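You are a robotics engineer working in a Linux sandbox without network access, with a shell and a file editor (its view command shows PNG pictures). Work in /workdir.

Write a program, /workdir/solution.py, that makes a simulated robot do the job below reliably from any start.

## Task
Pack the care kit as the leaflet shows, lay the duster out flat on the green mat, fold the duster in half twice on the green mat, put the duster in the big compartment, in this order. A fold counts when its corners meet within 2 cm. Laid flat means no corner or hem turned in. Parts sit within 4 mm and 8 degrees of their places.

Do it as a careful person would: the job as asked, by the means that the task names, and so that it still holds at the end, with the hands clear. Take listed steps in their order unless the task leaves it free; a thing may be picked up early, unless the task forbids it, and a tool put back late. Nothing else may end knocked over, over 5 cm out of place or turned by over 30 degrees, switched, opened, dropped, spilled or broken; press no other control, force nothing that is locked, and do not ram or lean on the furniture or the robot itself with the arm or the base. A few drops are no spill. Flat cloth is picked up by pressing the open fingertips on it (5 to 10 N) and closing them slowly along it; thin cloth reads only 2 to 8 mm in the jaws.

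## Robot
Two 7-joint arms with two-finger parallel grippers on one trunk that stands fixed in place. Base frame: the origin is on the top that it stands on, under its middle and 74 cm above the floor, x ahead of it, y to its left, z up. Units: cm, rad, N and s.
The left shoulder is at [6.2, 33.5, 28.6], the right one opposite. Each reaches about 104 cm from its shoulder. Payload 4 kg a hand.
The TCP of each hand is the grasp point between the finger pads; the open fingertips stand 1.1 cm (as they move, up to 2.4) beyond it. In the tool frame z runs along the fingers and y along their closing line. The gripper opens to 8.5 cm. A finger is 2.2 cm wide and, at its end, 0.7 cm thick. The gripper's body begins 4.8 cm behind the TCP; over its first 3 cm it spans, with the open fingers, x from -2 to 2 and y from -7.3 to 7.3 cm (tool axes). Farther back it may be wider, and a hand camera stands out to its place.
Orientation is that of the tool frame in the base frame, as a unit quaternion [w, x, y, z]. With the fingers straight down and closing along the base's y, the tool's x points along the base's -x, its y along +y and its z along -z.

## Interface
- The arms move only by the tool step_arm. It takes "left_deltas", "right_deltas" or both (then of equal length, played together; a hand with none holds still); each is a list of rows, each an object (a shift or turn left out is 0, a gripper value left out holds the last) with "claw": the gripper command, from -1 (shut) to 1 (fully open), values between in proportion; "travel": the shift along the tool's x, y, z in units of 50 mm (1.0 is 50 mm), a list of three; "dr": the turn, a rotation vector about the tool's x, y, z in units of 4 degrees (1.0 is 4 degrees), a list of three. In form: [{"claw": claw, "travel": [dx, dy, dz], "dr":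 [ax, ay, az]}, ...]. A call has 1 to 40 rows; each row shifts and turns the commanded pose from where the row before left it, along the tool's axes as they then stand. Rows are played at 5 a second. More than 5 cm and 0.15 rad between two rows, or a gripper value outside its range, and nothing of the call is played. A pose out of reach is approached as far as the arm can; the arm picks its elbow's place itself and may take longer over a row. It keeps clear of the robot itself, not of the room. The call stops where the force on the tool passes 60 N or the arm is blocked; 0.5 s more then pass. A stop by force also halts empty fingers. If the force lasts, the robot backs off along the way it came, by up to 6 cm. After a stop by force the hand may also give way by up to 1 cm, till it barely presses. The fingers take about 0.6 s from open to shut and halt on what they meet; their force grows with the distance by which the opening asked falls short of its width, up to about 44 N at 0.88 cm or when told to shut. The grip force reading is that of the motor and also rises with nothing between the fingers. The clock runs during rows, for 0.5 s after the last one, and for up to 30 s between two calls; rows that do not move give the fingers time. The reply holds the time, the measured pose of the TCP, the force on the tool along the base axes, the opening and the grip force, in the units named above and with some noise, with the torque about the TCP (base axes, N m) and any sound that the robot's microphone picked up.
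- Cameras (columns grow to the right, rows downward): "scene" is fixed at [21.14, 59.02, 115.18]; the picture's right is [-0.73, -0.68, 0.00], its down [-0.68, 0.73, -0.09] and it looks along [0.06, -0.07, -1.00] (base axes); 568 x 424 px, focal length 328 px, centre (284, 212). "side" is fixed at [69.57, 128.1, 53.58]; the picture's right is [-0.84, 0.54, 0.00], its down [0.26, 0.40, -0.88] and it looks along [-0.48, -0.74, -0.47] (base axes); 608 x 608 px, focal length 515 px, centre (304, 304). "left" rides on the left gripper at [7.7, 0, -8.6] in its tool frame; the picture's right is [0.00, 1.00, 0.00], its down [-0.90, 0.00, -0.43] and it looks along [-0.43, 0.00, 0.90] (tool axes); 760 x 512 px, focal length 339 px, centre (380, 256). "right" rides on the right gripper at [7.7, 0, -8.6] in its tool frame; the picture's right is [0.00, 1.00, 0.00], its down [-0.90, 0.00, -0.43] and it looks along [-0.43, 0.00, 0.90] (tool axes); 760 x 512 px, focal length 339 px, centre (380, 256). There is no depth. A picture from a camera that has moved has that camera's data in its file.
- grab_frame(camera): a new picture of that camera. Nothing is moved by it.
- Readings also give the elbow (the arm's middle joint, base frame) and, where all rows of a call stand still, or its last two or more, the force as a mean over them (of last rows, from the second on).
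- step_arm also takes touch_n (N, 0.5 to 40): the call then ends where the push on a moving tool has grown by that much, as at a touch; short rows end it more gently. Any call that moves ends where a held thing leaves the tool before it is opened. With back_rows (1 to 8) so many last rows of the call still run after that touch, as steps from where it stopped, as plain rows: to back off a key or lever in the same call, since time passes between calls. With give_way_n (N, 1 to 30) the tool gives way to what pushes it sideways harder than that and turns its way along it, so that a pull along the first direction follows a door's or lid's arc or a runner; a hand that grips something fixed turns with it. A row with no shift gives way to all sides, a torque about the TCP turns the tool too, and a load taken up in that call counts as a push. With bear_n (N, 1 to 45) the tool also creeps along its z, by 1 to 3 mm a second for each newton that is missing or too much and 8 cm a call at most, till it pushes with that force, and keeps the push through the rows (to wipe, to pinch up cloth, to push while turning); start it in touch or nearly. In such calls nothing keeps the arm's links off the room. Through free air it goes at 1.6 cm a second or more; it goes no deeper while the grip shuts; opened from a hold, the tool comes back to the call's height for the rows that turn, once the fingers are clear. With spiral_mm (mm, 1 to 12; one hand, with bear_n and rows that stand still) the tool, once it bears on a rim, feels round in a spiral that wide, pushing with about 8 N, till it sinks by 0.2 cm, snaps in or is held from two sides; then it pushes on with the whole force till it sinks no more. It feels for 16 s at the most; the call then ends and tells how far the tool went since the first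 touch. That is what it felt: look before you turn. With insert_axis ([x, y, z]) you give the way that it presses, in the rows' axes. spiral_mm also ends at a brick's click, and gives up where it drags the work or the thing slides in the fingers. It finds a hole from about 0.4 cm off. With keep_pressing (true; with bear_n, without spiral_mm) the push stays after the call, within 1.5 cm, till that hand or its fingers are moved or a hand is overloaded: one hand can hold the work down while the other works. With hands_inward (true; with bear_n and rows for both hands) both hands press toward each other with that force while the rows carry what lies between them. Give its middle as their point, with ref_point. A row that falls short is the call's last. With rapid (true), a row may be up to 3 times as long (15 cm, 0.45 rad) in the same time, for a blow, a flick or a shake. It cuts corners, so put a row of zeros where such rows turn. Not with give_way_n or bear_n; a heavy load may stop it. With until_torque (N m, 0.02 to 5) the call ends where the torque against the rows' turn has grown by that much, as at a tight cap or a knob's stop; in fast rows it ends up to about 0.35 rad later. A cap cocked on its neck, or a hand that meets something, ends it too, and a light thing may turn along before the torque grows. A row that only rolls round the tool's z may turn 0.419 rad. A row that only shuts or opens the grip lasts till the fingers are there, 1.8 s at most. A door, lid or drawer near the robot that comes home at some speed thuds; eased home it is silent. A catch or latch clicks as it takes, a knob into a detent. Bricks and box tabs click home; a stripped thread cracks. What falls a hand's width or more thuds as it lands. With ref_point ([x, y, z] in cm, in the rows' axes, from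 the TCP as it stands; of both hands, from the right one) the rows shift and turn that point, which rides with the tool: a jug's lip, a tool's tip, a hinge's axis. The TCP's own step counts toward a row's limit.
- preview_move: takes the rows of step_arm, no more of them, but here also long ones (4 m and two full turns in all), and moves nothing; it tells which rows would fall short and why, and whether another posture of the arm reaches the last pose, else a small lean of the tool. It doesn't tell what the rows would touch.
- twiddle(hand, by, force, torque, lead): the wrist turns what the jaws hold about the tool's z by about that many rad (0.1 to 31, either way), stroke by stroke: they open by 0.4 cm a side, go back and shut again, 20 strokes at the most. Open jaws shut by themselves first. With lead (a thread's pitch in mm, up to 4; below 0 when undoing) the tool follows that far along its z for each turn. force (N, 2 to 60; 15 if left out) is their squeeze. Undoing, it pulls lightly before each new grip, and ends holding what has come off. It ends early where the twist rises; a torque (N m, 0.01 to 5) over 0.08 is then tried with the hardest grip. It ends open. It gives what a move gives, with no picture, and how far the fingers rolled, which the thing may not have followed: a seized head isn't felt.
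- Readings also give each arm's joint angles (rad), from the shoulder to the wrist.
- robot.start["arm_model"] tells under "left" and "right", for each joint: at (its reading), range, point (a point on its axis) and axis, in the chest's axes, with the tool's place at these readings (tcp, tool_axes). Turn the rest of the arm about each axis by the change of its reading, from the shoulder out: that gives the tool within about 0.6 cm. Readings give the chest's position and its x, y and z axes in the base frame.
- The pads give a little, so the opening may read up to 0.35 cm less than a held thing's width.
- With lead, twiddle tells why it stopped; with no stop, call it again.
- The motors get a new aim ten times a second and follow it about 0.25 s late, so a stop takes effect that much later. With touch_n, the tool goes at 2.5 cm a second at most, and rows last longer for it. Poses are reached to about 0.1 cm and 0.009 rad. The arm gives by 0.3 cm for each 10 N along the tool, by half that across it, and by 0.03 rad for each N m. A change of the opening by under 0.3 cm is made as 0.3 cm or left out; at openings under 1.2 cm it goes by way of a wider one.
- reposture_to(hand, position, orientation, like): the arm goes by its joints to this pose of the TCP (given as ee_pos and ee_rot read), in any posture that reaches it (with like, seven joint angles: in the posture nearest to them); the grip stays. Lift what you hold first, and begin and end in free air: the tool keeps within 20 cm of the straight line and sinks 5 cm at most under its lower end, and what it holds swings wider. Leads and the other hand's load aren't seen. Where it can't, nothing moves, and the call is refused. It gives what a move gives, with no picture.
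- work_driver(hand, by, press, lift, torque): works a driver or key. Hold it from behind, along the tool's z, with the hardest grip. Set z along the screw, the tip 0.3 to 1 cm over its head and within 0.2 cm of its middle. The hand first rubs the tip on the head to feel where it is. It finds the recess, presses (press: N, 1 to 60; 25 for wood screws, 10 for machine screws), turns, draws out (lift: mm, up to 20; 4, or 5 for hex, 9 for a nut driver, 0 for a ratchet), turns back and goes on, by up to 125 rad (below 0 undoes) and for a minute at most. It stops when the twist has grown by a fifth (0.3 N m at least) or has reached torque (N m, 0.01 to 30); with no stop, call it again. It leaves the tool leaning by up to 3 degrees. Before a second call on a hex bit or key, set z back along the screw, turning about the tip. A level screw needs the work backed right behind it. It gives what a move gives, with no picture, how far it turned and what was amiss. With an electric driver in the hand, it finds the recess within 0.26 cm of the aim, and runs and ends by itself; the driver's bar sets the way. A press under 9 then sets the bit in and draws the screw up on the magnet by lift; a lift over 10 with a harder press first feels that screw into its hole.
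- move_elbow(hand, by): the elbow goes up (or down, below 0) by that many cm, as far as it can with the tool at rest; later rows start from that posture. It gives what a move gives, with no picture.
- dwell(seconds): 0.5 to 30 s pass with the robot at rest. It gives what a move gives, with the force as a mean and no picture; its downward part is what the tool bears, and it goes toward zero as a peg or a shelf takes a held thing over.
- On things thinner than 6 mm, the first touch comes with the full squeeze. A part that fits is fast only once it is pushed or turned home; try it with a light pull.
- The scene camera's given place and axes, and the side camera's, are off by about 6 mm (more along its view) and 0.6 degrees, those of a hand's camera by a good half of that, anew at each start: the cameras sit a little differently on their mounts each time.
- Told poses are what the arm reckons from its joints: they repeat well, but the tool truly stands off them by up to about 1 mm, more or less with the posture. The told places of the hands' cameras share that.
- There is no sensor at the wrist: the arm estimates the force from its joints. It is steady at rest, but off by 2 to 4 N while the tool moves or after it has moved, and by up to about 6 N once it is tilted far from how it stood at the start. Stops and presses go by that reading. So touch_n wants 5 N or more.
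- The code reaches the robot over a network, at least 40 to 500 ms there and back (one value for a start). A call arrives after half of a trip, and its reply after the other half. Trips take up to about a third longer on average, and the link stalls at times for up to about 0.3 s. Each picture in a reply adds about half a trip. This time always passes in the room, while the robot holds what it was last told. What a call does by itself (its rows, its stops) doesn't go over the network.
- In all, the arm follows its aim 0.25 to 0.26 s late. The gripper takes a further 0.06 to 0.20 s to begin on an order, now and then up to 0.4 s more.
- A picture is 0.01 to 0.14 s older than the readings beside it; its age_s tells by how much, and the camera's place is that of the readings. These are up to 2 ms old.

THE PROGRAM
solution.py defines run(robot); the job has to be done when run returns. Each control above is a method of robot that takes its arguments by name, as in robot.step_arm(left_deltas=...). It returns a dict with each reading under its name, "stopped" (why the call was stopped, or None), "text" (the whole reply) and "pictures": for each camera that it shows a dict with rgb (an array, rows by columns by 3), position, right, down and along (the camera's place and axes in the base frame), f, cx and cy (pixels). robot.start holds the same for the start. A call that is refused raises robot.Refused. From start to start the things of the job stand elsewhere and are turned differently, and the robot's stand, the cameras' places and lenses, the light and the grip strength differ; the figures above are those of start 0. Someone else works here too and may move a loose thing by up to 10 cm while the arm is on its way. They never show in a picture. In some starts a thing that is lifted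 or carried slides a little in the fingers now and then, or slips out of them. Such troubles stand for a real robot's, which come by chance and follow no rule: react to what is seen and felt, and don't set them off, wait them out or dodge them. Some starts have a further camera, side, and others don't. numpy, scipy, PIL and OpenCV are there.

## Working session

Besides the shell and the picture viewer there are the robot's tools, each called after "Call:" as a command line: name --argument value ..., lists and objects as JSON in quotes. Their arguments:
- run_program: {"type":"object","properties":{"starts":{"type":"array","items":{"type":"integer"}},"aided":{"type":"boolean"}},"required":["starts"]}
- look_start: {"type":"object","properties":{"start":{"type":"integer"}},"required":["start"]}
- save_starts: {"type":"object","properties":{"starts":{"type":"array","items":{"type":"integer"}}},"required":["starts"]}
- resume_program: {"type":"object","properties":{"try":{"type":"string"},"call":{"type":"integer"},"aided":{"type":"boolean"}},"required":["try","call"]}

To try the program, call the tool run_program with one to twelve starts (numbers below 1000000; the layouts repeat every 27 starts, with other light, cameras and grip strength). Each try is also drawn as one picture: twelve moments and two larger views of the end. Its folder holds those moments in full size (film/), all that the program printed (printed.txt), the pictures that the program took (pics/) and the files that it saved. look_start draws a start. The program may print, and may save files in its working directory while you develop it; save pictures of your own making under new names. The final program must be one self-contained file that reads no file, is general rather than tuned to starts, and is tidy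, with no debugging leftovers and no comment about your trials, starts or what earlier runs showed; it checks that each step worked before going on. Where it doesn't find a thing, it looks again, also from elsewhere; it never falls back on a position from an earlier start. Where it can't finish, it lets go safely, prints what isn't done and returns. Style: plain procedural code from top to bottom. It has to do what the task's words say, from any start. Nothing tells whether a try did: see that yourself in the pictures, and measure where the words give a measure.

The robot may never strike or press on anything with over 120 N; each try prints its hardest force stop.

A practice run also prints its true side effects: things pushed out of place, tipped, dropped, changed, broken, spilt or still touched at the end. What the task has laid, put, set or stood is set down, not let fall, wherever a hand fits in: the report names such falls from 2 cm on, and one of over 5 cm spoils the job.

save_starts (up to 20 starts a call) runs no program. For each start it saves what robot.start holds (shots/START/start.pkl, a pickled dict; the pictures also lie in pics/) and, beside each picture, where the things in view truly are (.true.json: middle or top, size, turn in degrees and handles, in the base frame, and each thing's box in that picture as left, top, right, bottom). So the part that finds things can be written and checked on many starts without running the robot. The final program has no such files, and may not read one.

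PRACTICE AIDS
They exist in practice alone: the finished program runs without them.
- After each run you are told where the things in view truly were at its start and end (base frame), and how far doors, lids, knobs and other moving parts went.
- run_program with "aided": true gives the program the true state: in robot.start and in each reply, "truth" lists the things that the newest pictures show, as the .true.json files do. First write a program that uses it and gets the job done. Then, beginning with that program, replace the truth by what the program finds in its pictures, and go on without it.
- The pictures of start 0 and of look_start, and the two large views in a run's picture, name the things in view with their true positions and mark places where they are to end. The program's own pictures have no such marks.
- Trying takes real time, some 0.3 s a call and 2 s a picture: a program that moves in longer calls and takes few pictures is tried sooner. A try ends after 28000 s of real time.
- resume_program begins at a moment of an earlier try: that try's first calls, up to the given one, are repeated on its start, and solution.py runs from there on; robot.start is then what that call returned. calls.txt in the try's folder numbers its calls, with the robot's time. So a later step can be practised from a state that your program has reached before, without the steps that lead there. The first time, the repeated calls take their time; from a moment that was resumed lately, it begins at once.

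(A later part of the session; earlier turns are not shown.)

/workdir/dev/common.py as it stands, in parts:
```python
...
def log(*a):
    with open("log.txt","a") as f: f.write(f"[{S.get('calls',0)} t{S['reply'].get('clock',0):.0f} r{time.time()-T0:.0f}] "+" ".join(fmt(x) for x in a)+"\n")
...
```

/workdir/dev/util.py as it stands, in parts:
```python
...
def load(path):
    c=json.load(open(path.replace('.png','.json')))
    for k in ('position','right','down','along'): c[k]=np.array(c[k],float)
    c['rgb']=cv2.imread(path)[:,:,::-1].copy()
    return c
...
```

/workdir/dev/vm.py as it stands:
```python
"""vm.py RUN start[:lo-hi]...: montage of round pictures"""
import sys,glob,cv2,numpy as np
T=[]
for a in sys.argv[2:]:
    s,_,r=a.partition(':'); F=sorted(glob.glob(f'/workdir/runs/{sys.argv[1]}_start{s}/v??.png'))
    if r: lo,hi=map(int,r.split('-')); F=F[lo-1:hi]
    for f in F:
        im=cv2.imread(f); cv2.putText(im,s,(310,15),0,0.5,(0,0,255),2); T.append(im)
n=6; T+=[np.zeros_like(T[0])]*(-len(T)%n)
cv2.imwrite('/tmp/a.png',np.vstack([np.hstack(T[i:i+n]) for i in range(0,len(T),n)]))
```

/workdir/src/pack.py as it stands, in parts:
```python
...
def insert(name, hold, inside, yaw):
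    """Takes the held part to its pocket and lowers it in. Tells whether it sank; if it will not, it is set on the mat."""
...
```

```bash
cd /workdir && python3 dev/vm.py 069 144:1-30; cat dev/mock.py
```

```text
"""a kinematic stand-in for the robot: pictures are drawn from a polygon, to catch coding errors"""
import sys,pickle,numpy as np,cv2,os
sys.path.insert(0,'/workdir')
from scipy.spatial.transform import Rotation
import solution as G
class Mock:
    class Refused(Exception): pass
    def __init__(s):
        s.start=pickle.load(open('/workdir/shots/0/start.pkl','rb')); s.r={k:v for k,v in s.start.items()}; s.r['text']=''; s.r['stopped']=None
        s.yaw={h:None for h in G.HANDS}; s.n=0; s.hold=0.25
        s.start['truth']=[dict(name='duster',own_corners=[[0,0,0]]*4,lies_open=0,top_z=0)]
    def step_arm(s,left_deltas=None,right_deltas=None,**o):
        for h,rows in (('left',left_deltas),('right',right_deltas)):
            if not rows: continue
            assert len(rows)<=40
            p=np.array(s.r[h+'_ee_pos'],float); R=Rotation.from_quat(np.roll(s.r[h+'_ee_rot'],-1)).as_matrix()
            if s.yaw[h] is None: s.yaw[h]=G.S['aim'][h][3]
            for k,row in enumerate(rows):
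                if o.get('touch_n')==6 and k>2: s.r['stopped']='touch'; break
                t=np.array(row.get('travel',[0,0,0]))*5; d=np.array(row.get('dr',[0,0,0]))*np.radians(4)
                assert np.linalg.norm(t)<=5.001 and np.linalg.norm(d)<=.1501,(t,d)
                p=p+R@t; R=R@G.rot(d); q=G.pose_of(p,R,s.yaw[h]); s.yaw[h]=q[3]
                if 'claw' in row: s.r[h+'_opening']=max(s.hold,(row['claw']+1)*4.25)
                st=G.strain(h,q[None],G.S['aim'][G.other(h)])[0]
                if st>1.5 and not (left_deltas and right_deltas): print('strain',h,q.round(2),round(st,1))
            else: s.r['stopped']=None
            s.r[h+'_ee_pos']=p.tolist(); s.r[h+'_ee_rot']=np.roll(Rotation.from_matrix(R).as_quat(),1).tolist()
            az=G.bearing(p-G.WRIST*R[:,2]-G.S['shoulder'][h]); j=list(s.r[h+'_joint angles']); j[6]=(s.yaw[h]-az+np.pi)*(-1 if h=='left' else 1); s.r[h+'_joint angles']=j
            s.r[h+'_elbow']=G.skeleton(h,G.pose_of(p,R,s.yaw[h])[None])[0,-1].tolist()
        s.r['clock']+=0.6+0.2*len(left_deltas or right_deltas)
        return dict(s.r)
    def reposture_to(s,hand,**k):
        s.r[hand+'_elbow']=G.skeleton(hand,G.measured(hand)[None])[0,-1].tolist(); return dict(s.r)
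def poly_ring(P):
    P=np.array(P,float); P=np.vstack([P,P[:1]]); run=np.r_[0,np.cumsum(np.linalg.norm(np.diff(P,axis=0),axis=1))]
    return np.column_stack([np.interp(np.arange(0,run[-1],G.STEP),run,c) for c in P.T])
```

View /tmp/a.png

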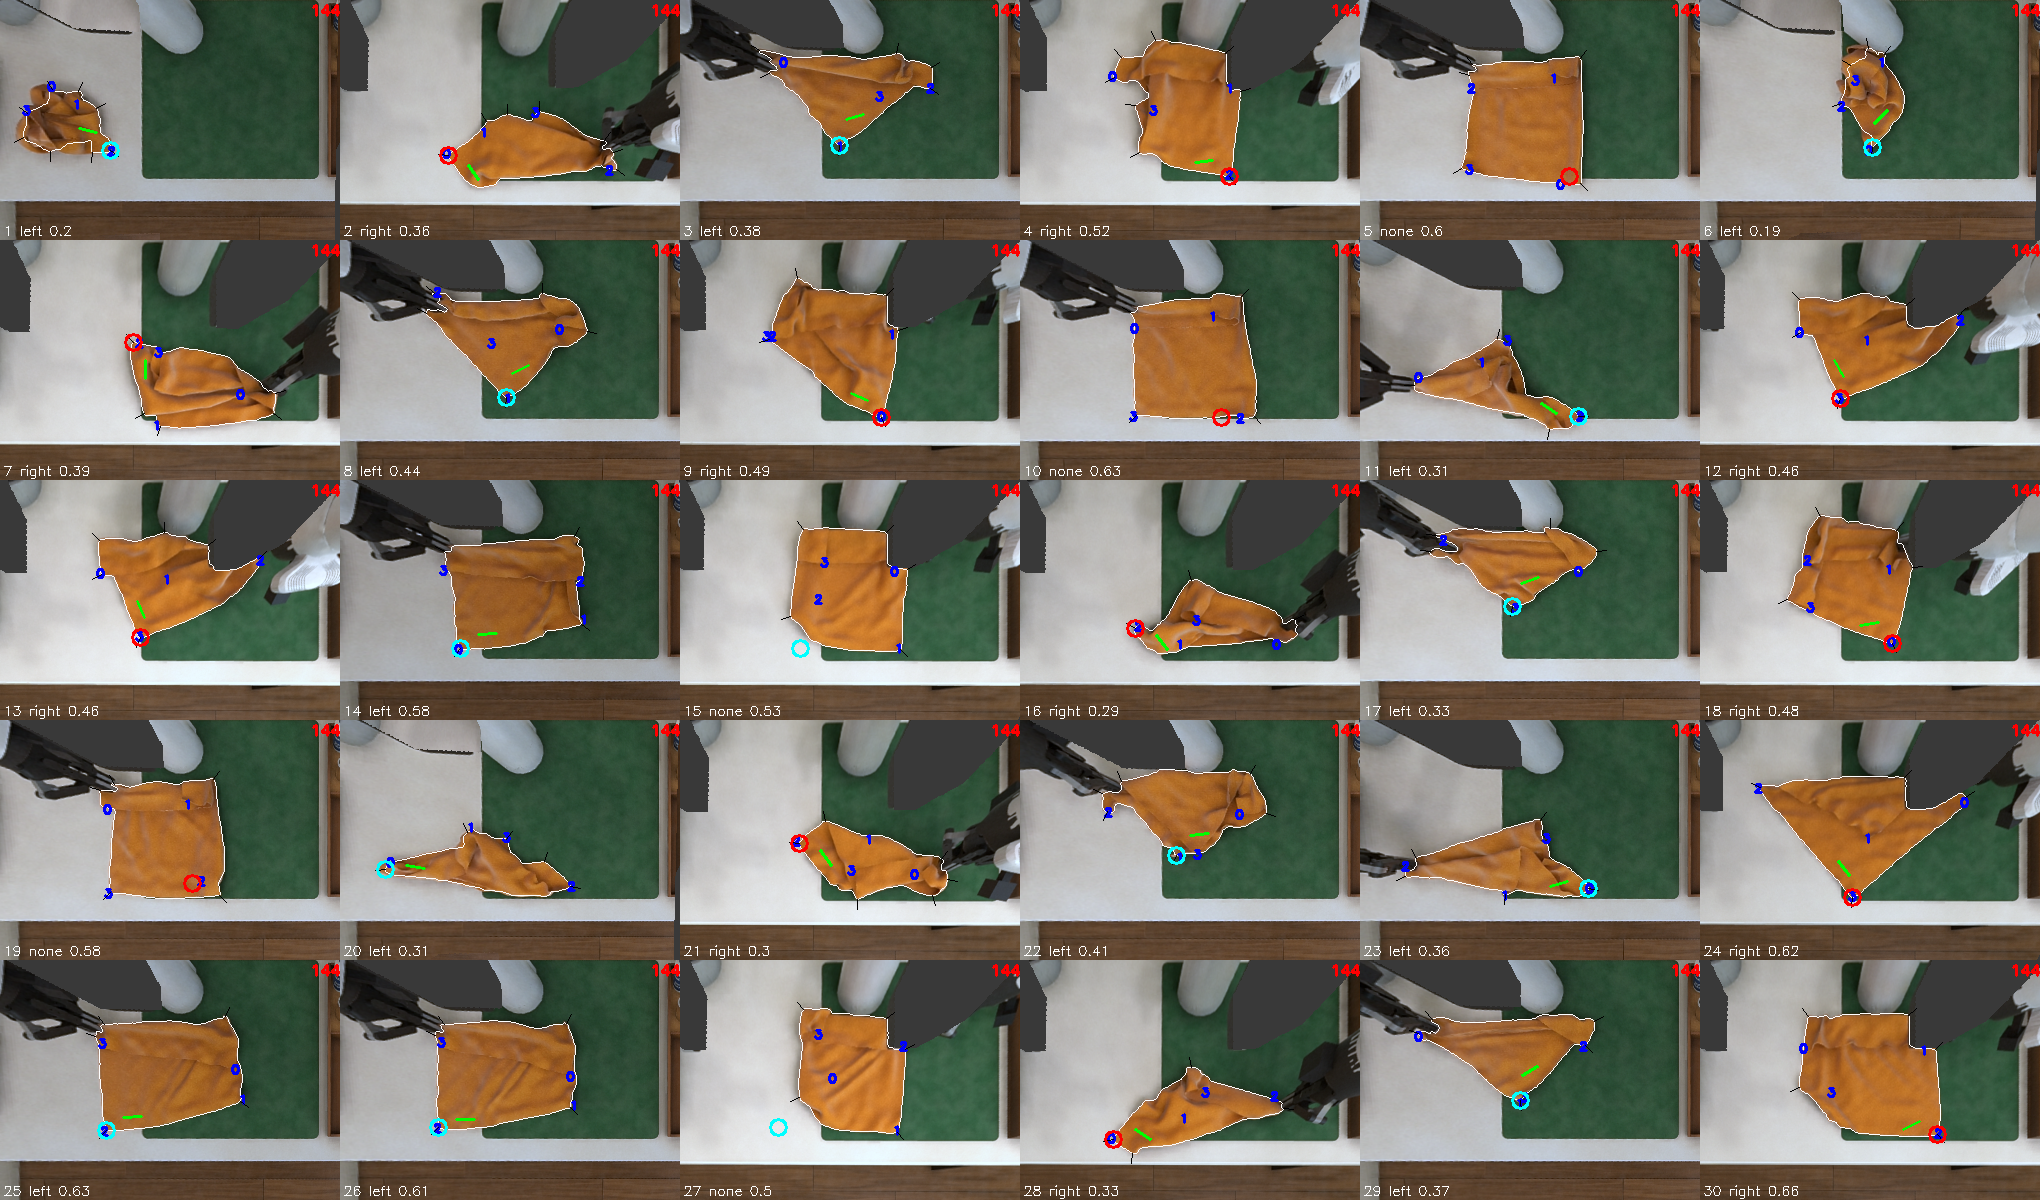

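```bash
cd /workdir && cat > dev/spans.py <<'E'
import sys,glob,re,numpy as np,collections
num=lambda s:[float(x) for x in re.findall(r'-?\d+\.\d+',s)]
R=[]
for r in sys.argv[1:]:
  for d in sorted(glob.glob(f'/workdir/runs/{r}_*')):
    try: L=open(d+'/log.txt').read().split('\n')
    except: continue
    k=0
    for i,l in enumerate(L):
        if 'DUSTER trailed' in l: k=0
        if 'DUSTER hanging' in l:
            k+=1
            sp=num([x for x in L[:i] if 'stretched' in x][-1].split('stretched')[1])[1]
            ho=num([x for x in L[:i] if 'HOLD lifted' in x][-1].split('lifted')[1])
            nx=[x for x in L[i:] if 'ROUND' in x]; se=[x for x in L[i:] if 'SEEN' in x]
            if not nx or not se: continue
            R.append((k,sp,'hem' in nx[0],num(se[0].split('open')[1])[0],ho[0],ho[3],ho[1],ho[4]))
R=np.array(R); print(len(R))
for k in (1,2,3):
  for lo,hi in ((0,18),(18,20),(20,22),(22,23.5),(23.5,25),(25,27),(27,29),(29,40)):
    m=(R[:,0]==k)&(R[:,1]>=lo)&(R[:,1]<hi)
    if m.any(): print(k,lo,hi,m.sum(),int(R[m,2].sum()),'open %.2f'%R[m,3].mean())
E
ls runs | cut -c1-3 | uniq -c | tail -25 | tr '\n' ' '; python3 dev/spans.py 061 062 063 064 065 066 067 068 069
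```

```text
      1 045       1 046       1 047       1 048       1 049       1 050       8 051       8 052       8 053       1 054       1 055       1 056       1 057       1 058       1 059       1 060       1 061       1 062       6 063       1 064       6 065       1 066       1 067       1 068       6 069 160
1 0 18 6 0 open 0.35
1 20 22 14 1 open 0.45
1 22 23.5 6 1 open 0.40
1 23.5 25 6 1 open 0.51
1 25 27 7 1 open 0.49
1 27 29 11 3 open 0.47
1 29 40 19 1 open 0.43
2 0 18 8 1 open 0.43
2 18 20 14 0 open 0.44
2 20 22 11 3 open 0.54
2 22 23.5 6 3 open 0.53
2 23.5 25 8 4 open 0.53
2 25 27 9 4 open 0.59
3 0 18 7 0 open 0.37
3 18 20 8 0 open 0.45
3 20 22 16 1 open 0.56
3 23.5 25 2 0 open 0.39
3 27 29 1 0 open 0.25
3 29 40 1 0 open 0.31
```

```bash
cd /workdir && grep -v '\] move' runs/069_start142/log.txt | grep -n -E 'found|cand steel|SHORT|close look|grasp|gripped|sits' | cut -c1-200 | head -120; grep -h 'found steel' runs/0[3-6]*/log.txt | awk '{print $7, $8,$9,$10}' | sort | uniq -c | sort -k2 -n | awk '{printf "%s %s %s %s; ", $2,$3,$4,$5}' | head -c 6000
```

```text
2:[7 t14 r16] found fret eraser 0.83 [[0.09 0.05 -0.00] 1.00 tilt 0/0]
3:[7 t14 r16] found string winder 0.75 [[0.02 0.02 0.00] -0.40 tilt 0/0]
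4:[7 t14 r16] found pick tin 0.92 [[0.08 0.13 0.00]  tilt 0/0]
5:[7 t14 r17] found cleaner bottle 0.74 [[0.03 0.09 -0.05]  tilt 0/0]
6:[7 t14 r17] found lemon oil bottle 0.79 [[-0.00 0.02 -0.05]  tilt 0/0]
7:[7 t14 r17] found string wax stick 0.74 [[0.03 0.05 0.00]  tilt 0/0]
8:[7 t14 r17] found steel slide 0.88 [[0.21 0.01 -0.05]  tilt 0/0]
11:[13 t26 r31] grasp fret eraser [0.51 [[0 0 1.40] 0 2.40 2.00] [24.49 81.55 3.77 -2.27 -0.00 -0.00] -3.14] 0.92
12:[15 t31 r37] close look fret eraser 0.80 [[-0.04 0.13 -0.00] -0.00 tilt 0/0]
13:[15 t31 r37] grasp fret eraser [0.31 [[0 0 1.40] 0 2.40 2.00] [24.36 81.63 3.77 -2.29 -0.00 -0.00] -3.14] 0.95
14:[18 t40 r45] gripped fret eraser 2.32 27.10 [-1.20 -0.90 -0.70]
19:[30 t55 r68] sits fret eraser 0.94 0.87 0.09 3.81 [[0.16 0.25 0.00] -0.10 tilt 0/0]
20:[30 t55 r68] grasp string winder [0.04 [[1.89 -1.40 1.00] 0 1.90 2.00] [35.96 86.88 3.39 -2.00 -0.00 -0.00] -1.57] 5.99
21:[32 t57 r72] close look string winder 0.78 [[-0.18 0.04 0.00] -0.50 tilt 0/0]
22:[32 t57 r72] grasp string winder [0.04 [[1.89 -1.40 1.00] 0 1.90 2.00] [35.76 86.91 3.39 -2.00 -0.00 -0.00] -1.57] 5.91
23:[35 t65 r79] gripped string winder 1.92 27.50 [-1.60 -0.70 1.70]
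24:[36 t67 r81] SHORT {left: [[15.76 70.94 7.54 -1.57 0.00 0.00] [23.52 77.14 7.52 -1.73 0.00 0.00] [-1.02 0.67 0.26 1.74 -0.24 0.76 0.00]]} stopped in row 8 (left hand): the held thing left the tool;
45:[45 t80 r98] found string winder 0.83 [[-0.00 0.10 0.00] -0.70 tilt 0/0]
46:[45 t80 r98] found pick tin 0.92 [[0.07 0.09 -0.00]  tilt 0/0]
47:[45 t80 r98] found cleaner bottle 0.74 [[0.08 0.03 -0.05]  tilt 0/0]
48:[45 t80 r98] found lemon oil bottle 0.88 [[0.02 0.01 -0.05]  tilt 0/0]
49:[45 t80 r98] found string wax stick 0.79 [[0.04 0.03 -0.00]  tilt 0/0]
50:[45 t80 r98] found steel slide 0.70 [[-0.01 0.09 -0.05]  tilt 0/0]
51:[45 t80 r98] grasp string winder [0.72 [[1.89 -1.40 1.00] 0 1.90 2.00] [27.59 80.00 3.39 -1.81 -0.00 -0.00] -1.57] 0.86
52:[47 t86 r105] close look string winder 0.75 [[-0.11 0.16 0.00] -1.00 tilt 0/0]
53:[47 t86 r105] grasp string winder [0.61 [[1.89 -1.40 1.00] 0 1.90 2.00] [27.47 80.06 3.39 -1.81 -0.00 -0.00] -1.57] 0.88
54:[50 t93 r111] gripped string winder 1.12 0.10 [-2.60 -0.20 -0.20]
75:[59 t106 r128] found string winder 0.83 [[-0.04 0.04 0.00] -0.30 tilt 0/0]
76:[59 t106 r128] found pick tin 0.92 [[0.07 0.10 -0.00]  tilt 0/0]
77:[59 t106 r128] found cleaner bottle 0.77 [[0.11 0.07 -0.05]  tilt 0/0]
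78:[59 t106 r128] found lemon oil bottle 0.75 [[0.02 -0.00 -0.05]  tilt 0/0]
79:[59 t106 r129] found string wax stick 0.92 [[0.06 0.02 -0.00]  tilt 0/0]
80:[59 t106 r129] found steel slide 0.80 [[0.04 0.06 -0.05]  tilt 0/0]
81:[59 t106 r129] grasp string winder [0.02 [[1.89 -1.40 1.00] 0 1.90 2.00] [37.24 82.56 3.39 -1.82 -0.00 -0.00] -1.57] 2.40
82:[61 t112 r134] close look string winder 0.76 [[-0.15 0.06 0.00] -0.70 tilt 0/0]
83:[61 t112 r134] grasp string winder [0.03 [[1.89 -1.40 1.00] 0 1.90 2.00] [37.12 82.59 3.39 -1.83 -0.00 -0.00] -1.57] 2.55
84:[64 t119 r140] gripped string winder 1.92 19.80 [-0.20 0.10 -1.20]
89:[76 t133 r159] sits string winder 0.53 0.68 0.56 12.32 [[-0.10 0.00 -0.70] -1.20 tilt 0/12]
110:[82 t143 r171] found string winder 0.83 [[0.07 0.06 0.17] 0.20 tilt 14/12]
111:[82 t143 r171] found pick tin 0.92 [[0.03 0.11 -0.00]  tilt 0/0]
112:[82 t143 r172] found cleaner bottle 0.67 [[0.03 0.06 -0.05]  tilt 0/0]
113:[82 t143 r172] found lemon oil bottle 0.75 [[-0.00 0.02 -0.05]  tilt 0/0]
114:[82 t143 r172] found string wax stick 0.68 [[-0.01 0.03 -0.00]  tilt 0/0]
115:[82 t143 r172] found steel slide 0.47 [[-55.24 -9.28 -0.05]  tilt 0/0]
116:[82 t143 r172] grasp string winder [0.00 [[1.89 -1.40 1.00] 0 1.90 2.00] [15.97 71.00 4.49 -1.58 -0.00 -0.00] -1.58] 1.97
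117:[84 t149 r178] close look string winder 0.74 [[-0.13 0.07 0.17] 0.80 tilt 14/12]
118:[84 t149 r178] grasp string winder [0.00 [[1.89 -1.40 1.00] 0 1.90 2.00] [15.79 71.00 4.49 -1.57 0.00 -0.00] -1.58] 2.14
119:[87 t156 r184] gripped string winder 2.03 23.40 [-1.00 -0.20 0.00]
124:[98 t168 r201] sits string winder 0.55 0.71 0.17 1.90 [[-0.08 0.23 0.00] -1.30 tilt 0/0]
126:[99 t171 r203] grasp steel slide [0.09 [[0 0 3.00] 0 2.40 2.70] [-11.44 67.32 5.37 -2.50 -0.00 -0.00] -1.57] 11.72
127:[100 t174 r205] SHORT {left: [[-11.44 67.32 12.80 -2.50 0.00 0.00] [-10.88 68.10 13.67 -2.53 -0.01 0.03] [-2.23 0.42 -0.27 1.97 0.15 0.74 1.26]]} None 
128:[101 t174 r206] close look steel slide 0.04 [[-55.24 -9.28 -0.05]  tilt 0/0]
129:[103 t176 r209] SHORT {left: [[-10.86 67.98 17.67 -2.53 -0.01 0.03] [-11.43 67.22 16.84 -2.51 0.00 0.00] [-2.25 0.37 -0.27 1.92 0.12 0.87 1.28]]} None 
130:[110 t187 r224] found pick tin 0.64 [[0.22 0.11 0.00]  tilt 0/0]
131:[110 t187 r224] found cleaner bottle 0.68 [[0.04 0.05 -0.05]  tilt 0/0]
132:[110 t187 r224] found lemon oil bottle 0.68 [[0.35 0.17 -0.05]  tilt 0/0]
133:[110 t187 r224] cand steel slide None 0.43 [[-79.24 18.28 -0.05]  tilt 0/0]
134:[110 t187 r224] cand steel slide None 0.53 [[-59.61 0.19 -0.05]  tilt 0/0]
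135:[110 t187 r224] cand steel slide None 0.42 [[-28.56 13.07 -0.05]  tilt 0/0]
136:[110 t187 r224] cand steel slide None 0.39 [[-59.54 -1.46 -0.05]  tilt 0/0]
137:[110 t187 r224] cand steel slide None 0.29 [[-93.57 -10.76 -0.05]  tilt 0/0]
138:[110 t187 r224] cand steel slide upright -0.01 [[-61.26 3.12 -4.36]  tilt 36/0]
139:[110 t187 r224] cand steel slide upright 0.44 [[-53.97 -16.24 4.56]  tilt 21/0]
140:[110 t187 r224] cand steel slide upright 0.33 [[-51.97 -12.66 1.37]  tilt 17/0]
141:[110 t187 r224] cand steel slide upright 0.42 [[-40.15 6.75 -2.31]  tilt 16/0]
142:[110 t187 r224] cand steel slide upright 0.17 [[-57.83 -1.42 1.84]  tilt 19/0]
143:[110 t187 r224] cand steel slide toppled 0.05 [[-40.80 6.78 -1.70]  tilt 91/0]
144:[110 t187 r224] cand steel slide toppled 0.10 [[-41.45 6.45 -0.64]  tilt 97/0]
145:[110 t187 r224] cand steel slide toppled 0.21 [[-41.30 6.35 0.11]  tilt 67/0]
146:[110 t187 r224] cand steel slide toppled 0.04 [[-40.25 7.02 -1.71]  tilt 74/0]
147:[110 t187 r224] cand steel slide toppled 0.22 [[-40.00 6.57 -2.30]  tilt 97/0]
148:[110 t187 r224] found steel slide 0.53 [[-59.61 0.19 -0.05]  tilt 0/0]
149:[110 t187 r225] grasp steel slide [0.10 [[0 0 3.00] 0 2.40 2.70] [-15.81 76.79 5.37 -2.50 -0.00 -0.00] -1.57] 14.92
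150:[111 t192 r230] SHORT {left: [[-15.81 76.79 12.80 -2.50 0.00 0.00] [-13.18 78.04 16.48 -2.54 -0.05 0.09] [-2.07 0.51 -0.15 1.68 0.13 0.86 1.26]]} stopped in row 10 (left hand): the force on the to
151:[112 t192 r231] close look steel slide 0.15 [[-59.90 -0.29 -0.05]  tilt 0/0]
152:[121 t206 r251] found pick tin 0.51 [[-69.04 -20.79 0.00]  tilt 0/0]
153:[121 t206 r251] found cleaner bottle 0.63 [[0.00 0.14 -0.05]  tilt 0/0]
154:[121 t206 r251] found lemon oil bottle 0.73 [[-0.04 0.06 -0.05]  tilt 0/0]
155:[121 t206 r251] found string wax stick 0.47 [[0.19 0.09 0.00]  tilt 0/0]
156:[121 t206 r251] cand steel slide None 0.43 [[-80.83 27.38 -0.05]  tilt 0/0]
157:[121 t206 r251] cand steel slide None 0.43 [[-60.98 -30.91 -0.05]  tilt 0/0]
158:[121 t206 r251] cand steel slide None 0.41 [[-28.74 12.62 -0.05]  tilt 0/0]
159:[121 t206 r251] cand steel slide None 0.39 [[-43.64 -33.13 -0.05]  tilt 0/0]
160:[121 t206 r251] cand steel slide None 0.28 [[-75.72 -21.40 -0.05]  tilt 0/0]
161:[121 t206 r251] cand steel slide upright 0.48 [[-31.95 12.36 2.69]  tilt 11/0]
162:[121 t206 r251] cand steel slide upright 0.41 [[-41.39 8.43 -5.59]  tilt 31/0]
163:[121 t206 r251] cand steel slide upright 0.34 [[-51.93 2.61 2.81]  tilt 20/0]
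164:[121 t206 r251] cand steel slide upright 0.18 [[-69.39 -4.31 3.59]  tilt 16/0]
165:[121 t206 r251] cand steel slide upright -0.05 [[-34.95 -30.54 -4.30]  tilt 0/0]
166:[121 t206 r251] cand steel slide toppled 0.16 [[-41.10 -34.42 1.41]  tilt 64/0]
167:[121 t206 r251] cand steel slide toppled 0.20 [[-41.08 -34.03 1.41]  tilt 119/0]
168:[121 t206 r252] cand steel slide toppled 0.16 [[-41.26 -36.74 0.12]  tilt 112/0]
169:[121 t206 r252] cand steel slide toppled 0.16 [[-40.41 -35.56 0.65]  tilt 62/0]
170:[121 t206 r252] cand steel slide toppled 0.16 [[-41.20 6.96 -2.52]  tilt 115/0]
171:[121 t206 r252] found steel slide 0.48 [[-31.95 12.36 2.69]  tilt 11/0]
172:[121 t206 r252] grasp steel slide [5.46 [[0 0 3.00] 0 2.40 2.70] [11.81 88.98 8.10 -2.70 -0.00 -0.00] -1.57] -0.07
173:[123 t211 r257] close look steel slide 0.00 [[-31.95 12.36 2.69]  tilt 11/0]
174:[132 t225 r273] found pick tin 0.92 [[0.02 0.14 0.00]  tilt 0/0]
175:[132 t225 r273] found cleaner bottle 0.78 [[0.01 0.13 -0.05]  tilt 0/0]
176:[132 t225 r273] found lemon oil bottle 0.84 [[-0.02 0.05 -0.05]  tilt 0/0]
177:[132 t225 r273] found string wax stick 0.83 [[0.02 0.06 0.00]  tilt 0/0]
178:[132 t225 r273] cand steel slide None 0.43 [[-56.20 38.54 -0.05]  tilt 0/0]
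179:[132 t225 r273] cand steel slide None 0.24 [[-65.73 -1.05 -0.05]  tilt 0/0]
180:[132 t225 r273] cand steel slide None 0.31 [[7.29 4.45 -0.05]  tilt 0/0]
181:[132 t225 r273] cand steel slide None 0.41 [[-51.76 -11.12 -0.05]  tilt 0/0]
182:[132 t225 r273] cand steel slide None 0.33 [[-63.98 -8.75 -0.05]  tilt 0/0]
183:[132 t225 r273] cand steel slide upright 0.46 [[-53.91 2.45 2.18]  tilt 18/0]
184:[132 t225 r273] cand steel slide upright 0.29 [[-24.85 -3.74 -3.36]  tilt 22/0]
185:[132 t225 r273] cand steel slide upright 0.28 [[-40.87 6.56 -4.55]  tilt 9/0]
186:[132 t225 r273] cand steel slide upright 0.29 [[-28.05 16.78 3.83]  tilt 29/0]
187:[132 t225 r273] cand steel slide upright 0.26 [[-27.74 0.68 -4.77]  tilt 2/0]
188:[132 t225 r274] cand steel slide toppled 0.20 [[-26.73 7.99 -3.17]  tilt 90/0]
189:[132 t225 r274] cand steel slide toppled 0.21 [[-26.74 7.98 -3.30]  tilt 97/0]
190:[132 t225 r274] cand steel slide toppled 0.21 [[-27.02 8.09 -2.75]  tilt 98/0]
191:[132 t225 r274] cand steel slide toppled 0.19 [[-26.80 8.05 -3.07]  tilt 90/0]
192:[132 t225 r274] cand steel slide toppled 0.15 [[-25.11 -1.32 -0.47]  tilt 92/0]
193:[132 t225 r274] found steel slide 0.46 [[-53.91 2.45 2.18]  tilt 18/0]
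194:[132 t225 r274] grasp steel slide [0.09 [[0 0 3.00] 0 2.40 2.70] [-10.03 79.08 7.59 -2.50 -0.00 -0.00] -1.57] 10.88
195:[134 t229 r278] close look steel slide 0.04 [[-54.13 2.63 2.18]  tilt 18/0]
196:[143 t243 r295] found cleaner bottle 0.62 [[-0.01 0.12 -0.05]  tilt 0/0]
0.43 [[-39.71 -5.79 -0.05]; 0.46 [[-53.91 2.45 2.18]; 0.46 [[-59.38 -2.11 -0.05]; 0.47 [[-28.71 12.64 -0.05]; 0.47 [[-55.24 -9.28 -0.05]; 0.48 [[-31.95 12.36 2.69]; 0.53 [[-59.61 0.19 -0.05]; 0.59 [[-30.77 11.40 -0.05]; 0.67 [[-53.44 -11.52 3.88]; 0.70 [[-0.01 0.09 -0.05]; 0.78 [[0.01 0.03 -0.05]; 0.80 [[0.04 0.06 -0.05]; 0.87 [[-0.01 -0.08 -0.05]; 0.87 [[-0.09 -0.08 -0.05]; 0.87 [[0.07 0.01 -0.05]; 0.88 [[-0.00 0.05 -0.05]; 0.88 [[0.01 -0.00 -0.05]; 0.88 [[0.21 0.01 -0.05]; 0.89 [[-0.01 -0.13 -0.05]; 0.89 [[-0.10 0.51 -0.05]; 0.89 [[0.01 -0.09 -0.05]; 0.89 [[0.09 -0.07 -0.05]; 0.91 [[-0.12 -0.11 -0.05]; 0.92 [[-0.03 0.03 -0.05]; 0.92 [[-0.09 -0.02 -0.05]; 0.92 [[0.02 -0.13 -0.05]; 0.92 [[0.06 -0.14 -0.05]; 0.92 [[0.06 0.07 -0.05]; 0.92 [[0.07 -0.01 -0.05]; 0.92 [[0.10 -0.09 -0.05]; 0.92 [[0.10 0.14 -0.05]; 0.92 [[0.14 -0.01 -0.05]; 
```

```bash
cd /workdir && ls shots | sort -n | tr '\n' ' '; python3 - <<'E'
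import json,glob,numpy as np
for s in range(27):
    T={}
    for f in glob.glob(f'shots/{s}/pics/*.true.json'):
        d=json.load(open(f)); d=d if isinstance(d,list) else d.get('things',d)
        for t in d: T[t['name']]=t
    if s==0: print([ (k,{a:b for a,b in v.items() if a!='box'}) for k,v in T.items() if 'leaf' in k or 'stand' in k])
    c=[v for k,v in T.items() if 'case' in k or 'kit' in k][0]; c=np.array(c.get('centre',c.get('top')))[:2]
    L=[v for k,v in T.items() if 'leaf' in k]
    P=np.array([T[n]['centre'][:2] for n in ("fret eraser","string winder","steel slide","pick tin","cleaner bottle","lemon oil bottle","string wax stick") if n in T])-c
    print(s,c,'leaf',L and (np.round(np.array(L[0].get('centre',L[0].get('top')))[:2]-c,1),L[0].get('yaw')),'parts',len(P),P.min(0).round(0),P.max(0).round(0),'slide',(np.array(T['steel slide']['centre'][:2])-c).round(0) if 'steel slide' in T else None)
E
```

```text
0 1 2 3 4 5 6 7 8 9 10 11 12 13 14 15 16 17 18 19 20 21 22 23 24 25 26 []
0 [23.7 72.5] leaf [] parts 7 [-25.   5.] [11. 19.] slide [-10.  15.]
1 [18.7 72.5] leaf [] parts 7 [-24.  11.] [14. 25.] slide [-7. 20.]
2 [18.7 77.5] leaf (array([-32.6, -17.8]), 85.0) parts 7 [-22.  14.] [19. 22.] slide [ 5. 20.]
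3 [23.7 72.5] leaf (array([-35.8,  -5.5]), 89.0) parts 7 [-21.  12.] [15. 24.] slide [-9. 20.]
4 [23.7 72.5] leaf (array([-34. ,  -3.2]), 89.0) parts 7 [-15.  13.] [14. 25.] slide [-15.  23.]
5 [23.7 72.5] leaf (array([-33.2, -12.4]), 85.0) parts 7 [-28.  16.] [18. 24.] slide [-7. 21.]
6 [23.7 72.5] leaf (array([-36.5,  -8.2]), 89.0) parts 7 [-18.  13.] [16. 24.] slide [-11.  21.]
7 [23.7 67.5] leaf (array([-34.6,  -5.4]), 88.0) parts 7 [-20.   9.] [20. 23.] slide [20.  9.]
8 [23.7 72.5] leaf [] parts 7 [-23.  14.] [14. 22.] slide [ 1. 20.]Traceback (most recent call last):
  File "<stdin>", line 8, in <module>
IndexError: list index out of range
```

```bash
cd /workdir && python3 - <<'E'
import json,glob,numpy as np
for s in range(27):
    T={}
    for f in glob.glob(f'shots/{s}/pics/*.true.json'):
        d=json.load(open(f)); d=d if isinstance(d,list) else d.get('things',d)
        for t in d: T[t['name']]=t
    if s==2: print([ (k,{a:b for a,b in v.items() if a!='box'}) for k,v in T.items() if 'leaf' in k or 'stand' in k])
    m=T.get('green mat'); c=np.array(m['top'][:2])+(1,29.5) if m else np.array([23.7,72.5])
    L=[v for k,v in T.items() if 'leaf' in k]
    P=np.array([T[n]['centre'][:2] for n in ("fret eraser","string winder","steel slide","pick tin","cleaner bottle","lemon oil bottle","string wax stick") if n in T])-c
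    print(s,c,'leaf',L and (np.round(np.array(L[0].get('centre',L[0].get('top')))[:2]-c,1),L[0].get('yaw')),'parts',len(P),P[np.argsort(P[:,0])[:2]].round(0).tolist(),P.max(0).round(0),'slide',(np.array(T['steel slide']['centre'][:2])-c).round(0) if 'steel slide' in T else None)
E
cat dev/vs.py; ls runs/069_start142 | head -80 | tr '\n' ' '
```

```text
0 [23.7 72.5] leaf [] parts 7 [[-25.0, 15.0], [-22.0, 5.0]] [11. 19.] slide [-10.  15.]
1 [18.7 72.5] leaf [] parts 7 [[-24.0, 11.0], [-13.0, 15.0]] [14. 25.] slide [-7. 20.]
[('leaflet', {'name': 'leaflet', 'centre': [-13.9, 59.7, 13.3], 'size': [42.0, 19.3, 26.5], 'yaw': 85.0, 'tilt': 0, 'foot_top_z': [0.0, 26.5]})]
2 [18.7 77.5] leaf (array([-32.6, -17.8]), 85.0) parts 7 [[-22.0, 18.0], [-10.0, 22.0]] [19. 22.] slide [ 5. 20.]
3 [23.7 72.5] leaf (array([-35.8,  -5.5]), 89.0) parts 7 [[-21.0, 12.0], [-13.0, 24.0]] [15. 24.] slide [-9. 20.]
4 [23.7 72.5] leaf (array([-34. ,  -3.2]), 89.0) parts 7 [[-15.0, 23.0], [-11.0, 15.0]] [14. 25.] slide [-15.  23.]
5 [23.7 72.5] leaf (array([-33.2, -12.4]), 85.0) parts 7 [[-28.0, 16.0], [-18.0, 16.0]] [18. 24.] slide [-7. 21.]
6 [23.7 72.5] leaf (array([-36.5,  -8.2]), 89.0) parts 7 [[-18.0, 16.0], [-16.0, 24.0]] [16. 24.] slide [-11.  21.]
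7 [23.7 67.5] leaf (array([-34.6,  -5.4]), 88.0) parts 7 [[-20.0, 16.0], [-10.0, 22.0]] [20. 23.] slide [20.  9.]
8 [23.7 72.5] leaf [] parts 7 [[-23.0, 14.0], [-10.0, 16.0]] [14. 22.] slide [ 1. 20.]
9 [18.7 72.5] leaf [] parts 7 [[-32.0, 11.0], [-16.0, 14.0]] [15. 24.] slide [-12.  20.]
10 [23.7 72.5] leaf (array([-33.6,   1.9]), 96.0) parts 7 [[-11.0, 14.0], [-10.0, 21.0]] [16. 24.] slide [ 2. 18.]
11 [23.7 72.5] leaf (array([-33.7,  -7. ]), 96.0) parts 7 [[-26.0, 22.0], [-14.0, 16.0]] [16. 24.] slide [-0. 15.]
12 [18.7 77.5] leaf [] parts 7 [[-28.0, 13.0], [-10.0, 22.0]] [15. 22.] slide [-1. 17.]
13 [23.7 72.5] leaf (array([-32.7, -10.9]), 85.0) parts 7 [[-25.0, 19.0], [-9.0, 14.0]] [14. 22.] slide [-1. 14.]
14 [23.7 72.5] leaf (array([-36.6, -18.3]), 91.0) parts 7 [[-23.0, 11.0], [-11.0, 19.0]] [15. 26.] slide [ 5. 14.]
15 [23.7 72.5] leaf [] parts 7 [[-9.0, 21.0], [-2.0, 18.0]] [19. 24.] slide [19. 21.]
16 [23.7 72.5] leaf (array([-35.6, -15.1]), 93.0) parts 7 [[-30.0, 17.0], [-24.0, 14.0]] [14. 24.] slide [14. 19.]
17 [23.7 72.5] leaf [] parts 7 [[-33.0, 16.0], [-18.0, 18.0]] [15. 23.] slide [-7. 23.]
18 [23.7 72.5] leaf (array([-34.7,  -9.4]), 85.0) parts 7 [[-22.0, 18.0], [-20.0, 2.0]] [15. 23.] slide [-20.   2.]
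19 [23.7 72.5] leaf (array([-34.4, -17.1]), 89.0) parts 7 [[-24.0, 20.0], [-7.0, 14.0]] [17. 26.] slide [-1. 16.]
20 [23.7 72.5] leaf (array([-31.4,  -0.3]), 88.0) parts 7 [[-17.0, 23.0], [-11.0, 15.0]] [16. 23.] slide [-3. 16.]
21 [23.7 72.5] leaf (array([-34.2,  -2.1]), 91.0) parts 7 [[-21.0, 16.0], [-17.0, 23.0]] [10. 23.] slide [-10.  23.]
22 [23.7 72.5] leaf (array([-35.4,  -9.2]), 88.0) parts 7 [[-21.0, 3.0], [-20.0, 25.0]] [18. 26.] slide [11. 26.]
23 [23.7 72.5] leaf (array([-32.7,   2.8]), 97.0) parts 7 [[-9.0, 23.0], [-9.0, 15.0]] [16. 26.] slide [-9. 15.]
24 [23.7 72.5] leaf (array([-29.8,  -5.6]), 86.0) parts 7 [[-25.0, 24.0], [-14.0, 15.0]] [17. 24.] slide [ 7. 15.]
25 [23.7 72.5] leaf (array([-35.2, -12.9]), 95.0) parts 7 [[-15.0, 17.0], [-8.0, 15.0]] [17. 24.] slide [-4. 16.]
26 [18.7 72.5] leaf [] parts 7 [[-16.0, 16.0], [-3.0, 16.0]] [17. 24.] slide [10. 24.]
"""vs.py RUN_start:n ...: large top views of rounds"""
import sys; sys.path.insert(0,'/workdir/dev')
import off,glob,pickle,numpy as np,cv2
G=off.source('head','motion','see','kit','pack','cloth'); S=G['S']
def states(d):
    out=[]
    with open(d+'/states.pkl','rb') as f:
        while True:
            try: out.append(pickle.load(f))
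            except EOFError: return out
T=[]
for a in sys.argv[1:]:
    r,ns=a.split(':'); d='/workdir/runs/'+r.replace('_','_start'); st={s['n']:s for s in states(d)}
    for n in ns.split(','):
        s=st[int(n)]; v,k=off.kept(G,d+'/k%03d.pkl'%s['k']); c=np.array(s['truth']['own_corners']) if s['truth'] else np.zeros((0,3)); m=(s['ring'].min(0)+s['ring'].max(0))/2
        im=G['from_above'](v,v['img'],m-20,(40,40),0.3,0.08); im=np.clip((np.nan_to_num(im)-.1)*230,0,255).astype(np.uint8)[:500,:500,::-1].copy()
        f=lambda p:tuple(int(x) for x in ((np.array(p[:2])-m+20)/0.08)[::-1])
        for i,p in enumerate(c): cv2.circle(im,f(p),3,(255,0,0),-1); cv2.putText(im,'%.1f'%p[2],f(p),0,0.45,(255,255,255))
        for h,t in (s['chosen'] or {}).items(): cv2.circle(im,f(t['at']+6.4*t['way']),5,(0,0,255),1)
        cv2.putText(im,r+' '+n+' '+s['name'],(5,15),0,0.5,(0,0,255),2); T.append(im)
n=min(4,len(T)); T+=[np.zeros_like(T[0])]*(-len(T)%n)
cv2.imwrite('/tmp/a.png',np.vstack([np.hstack(T[i:i+n]) for i in range(0,len(T),n)]))
calls.txt film film.png k001.pkl k002.pkl k003.pkl k004.pkl k005.pkl k006.pkl k007.pkl k008.pkl k009.pkl k010.pkl k011.pkl k012.pkl k013.pkl k014.pkl k015.pkl k016.pkl k017.pkl k018.pkl k019.pkl k020.pkl k021.pkl k022.pkl k023.pkl k024.pkl k025.pkl k026.pkl k027.pkl k028.pkl k029.pkl k030.pkl k031.pkl k032.pkl k033.pkl k034.pkl k035.pkl k036.pkl k037.pkl k038.pkl k039.pkl k040.pkl k041.pkl k042.pkl k043.pkl k044.pkl k045.pkl k046.pkl k047.pkl k048.pkl k049.pkl k050.pkl k051.pkl k052.pkl k053.pkl k054.pkl k055.pkl k056.pkl k057.pkl k058.pkl k059.pkl k060.pkl k061.pkl k062.pkl log.txt pics printed.txt solution.py trace.pkl 
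```

```bash
cd /workdir && python3 - <<'E'
import glob,re,numpy as np,collections
num=lambda s:[float(x) for x in re.findall(r'-?\d+\.\d+',s)]
good=collections.defaultdict(list); bad=collections.defaultdict(list)
for f in sorted(glob.glob('runs/0*/log.txt')):
    for l in open(f):
        m=re.search(r'\] found ([a-z ]+) (\d\.\d+) \[\[(.*?)\](.*)',l)
        if m:
            e=np.linalg.norm(num(m[3])); t=re.search(r'tilt (\d+)/',m[4]); 
            (good if e<1 else bad)[m[1]].append((float(m[2]),f[5:8],int(t[1]) if t else -1))
for n in good:
    g=sorted(good[n]); print(n,len(g),'low true',g[:7],'\n    false',sorted(bad[n])[::-1][:8],'\n    fallen',[x for x in g if x[2]>30])
E
python3 - <<'E'
import sys; sys.path.insert(0,'/workdir/dev')
import cv2,numpy as np,glob
T=[cv2.resize(cv2.imread(f'/workdir/shots/{s}/pics/000_side.png'),(608,608)) for s in range(27) if glob.glob(f'/workdir/shots/{s}/pics/000_side.png') and s in (0,20,23,24,10,16,17,9)]
cv2.imwrite('/tmp/a.png',np.hstack(T[:3])); print(len(T))
E
```

```text
fret eraser 60 low true [(0.52, '012', 92), (0.53, '012', 93), (0.55, '012', 92), (0.55, '012', 93), (0.6, '012', 0), (0.61, '012', 0), (0.62, '012', 84)] 
    false [(0.63, '012', 94), (0.58, '012', 1)] 
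    fallen [(0.52, '012', 92), (0.53, '012', 93), (0.55, '012', 92), (0.55, '012', 93), (0.62, '012', 84), (0.76, '012', 88), (0.83, '012', 92)]
steel slide 53 low true [(0.49, '010', -1), (0.59, '010', -1), (0.66, '010', -1), (0.67, '010', -1), (0.7, '010', -1), (0.7, '069', 0), (0.71, '010', -1)] 
    false [(1.0, '010', -1), (1.0, '010', -1), (0.94, '010', -1), (0.78, '010', -1), (0.75, '010', -1), (0.72, '010', -1), (0.72, '010', -1), (0.72, '010', -1)] 
    fallen []
pick tin 89 low true [(0.42, '012', 0), (0.56, '069', 0), (0.64, '069', 0), (0.71, '012', 0), (0.72, '012', 0), (0.74, '012', 0), (0.78, '012', 0)] 
    false [(0.51, '069', 0)] 
    fallen []
cleaner bottle 83 low true [(0.46, '065', 0), (0.48, '012', 0), (0.5, '012', 0), (0.51, '012', 0), (0.52, '010', -1), (0.52, '010', -1), (0.53, '012', 0)] 
    false [(0.25, '010', -1)] 
    fallen [(0.55, '012', 89), (0.65, '012', 90), (0.68, '012', 88)]
lemon oil bottle 91 low true [(0.42, '012', 0), (0.43, '012', 0), (0.44, '012', 0), (0.47, '012', 0), (0.48, '012', 0), (0.53, '012', 101), (0.54, '012', 0)] 
    false [] 
    fallen [(0.53, '012', 101)]
string wax stick 92 low true [(0.47, '069', 0), (0.54, '069', 0), (0.58, '012', 0), (0.59, '010', -1), (0.59, '012', 0), (0.61, '012', 0), (0.61, '012', 0)] 
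    false [(0.69, '012', 88), (0.47, '010', -1), (0.44, '010', -1), (0.41, '069', 0)] 
    fallen [(0.74, '012', 90), (0.8, '012', 89), (0.81, '012', 90), (0.83, '012', 88), (0.83, '012', 88), (0.83, '012', 89), (0.84, '012', 89), (0.84, '012', 91)]
string winder 65 low true [(0.46, '012', 0), (0.5, '012', 0), (0.51, '012', 0), (0.52, '012', 0), (0.53, '012', 0), (0.54, '012', 0), (0.55, '012', 0)] 
    false [(0.67, '010', -1), (0.66, '010', -1), (0.37, '010', -1), (0.36, '010', -1), (0.36, '010', -1), (0.34, '010', -1), (0.33, '010', -1), (0.32, '010', -1)] 
    fallen []
8
```

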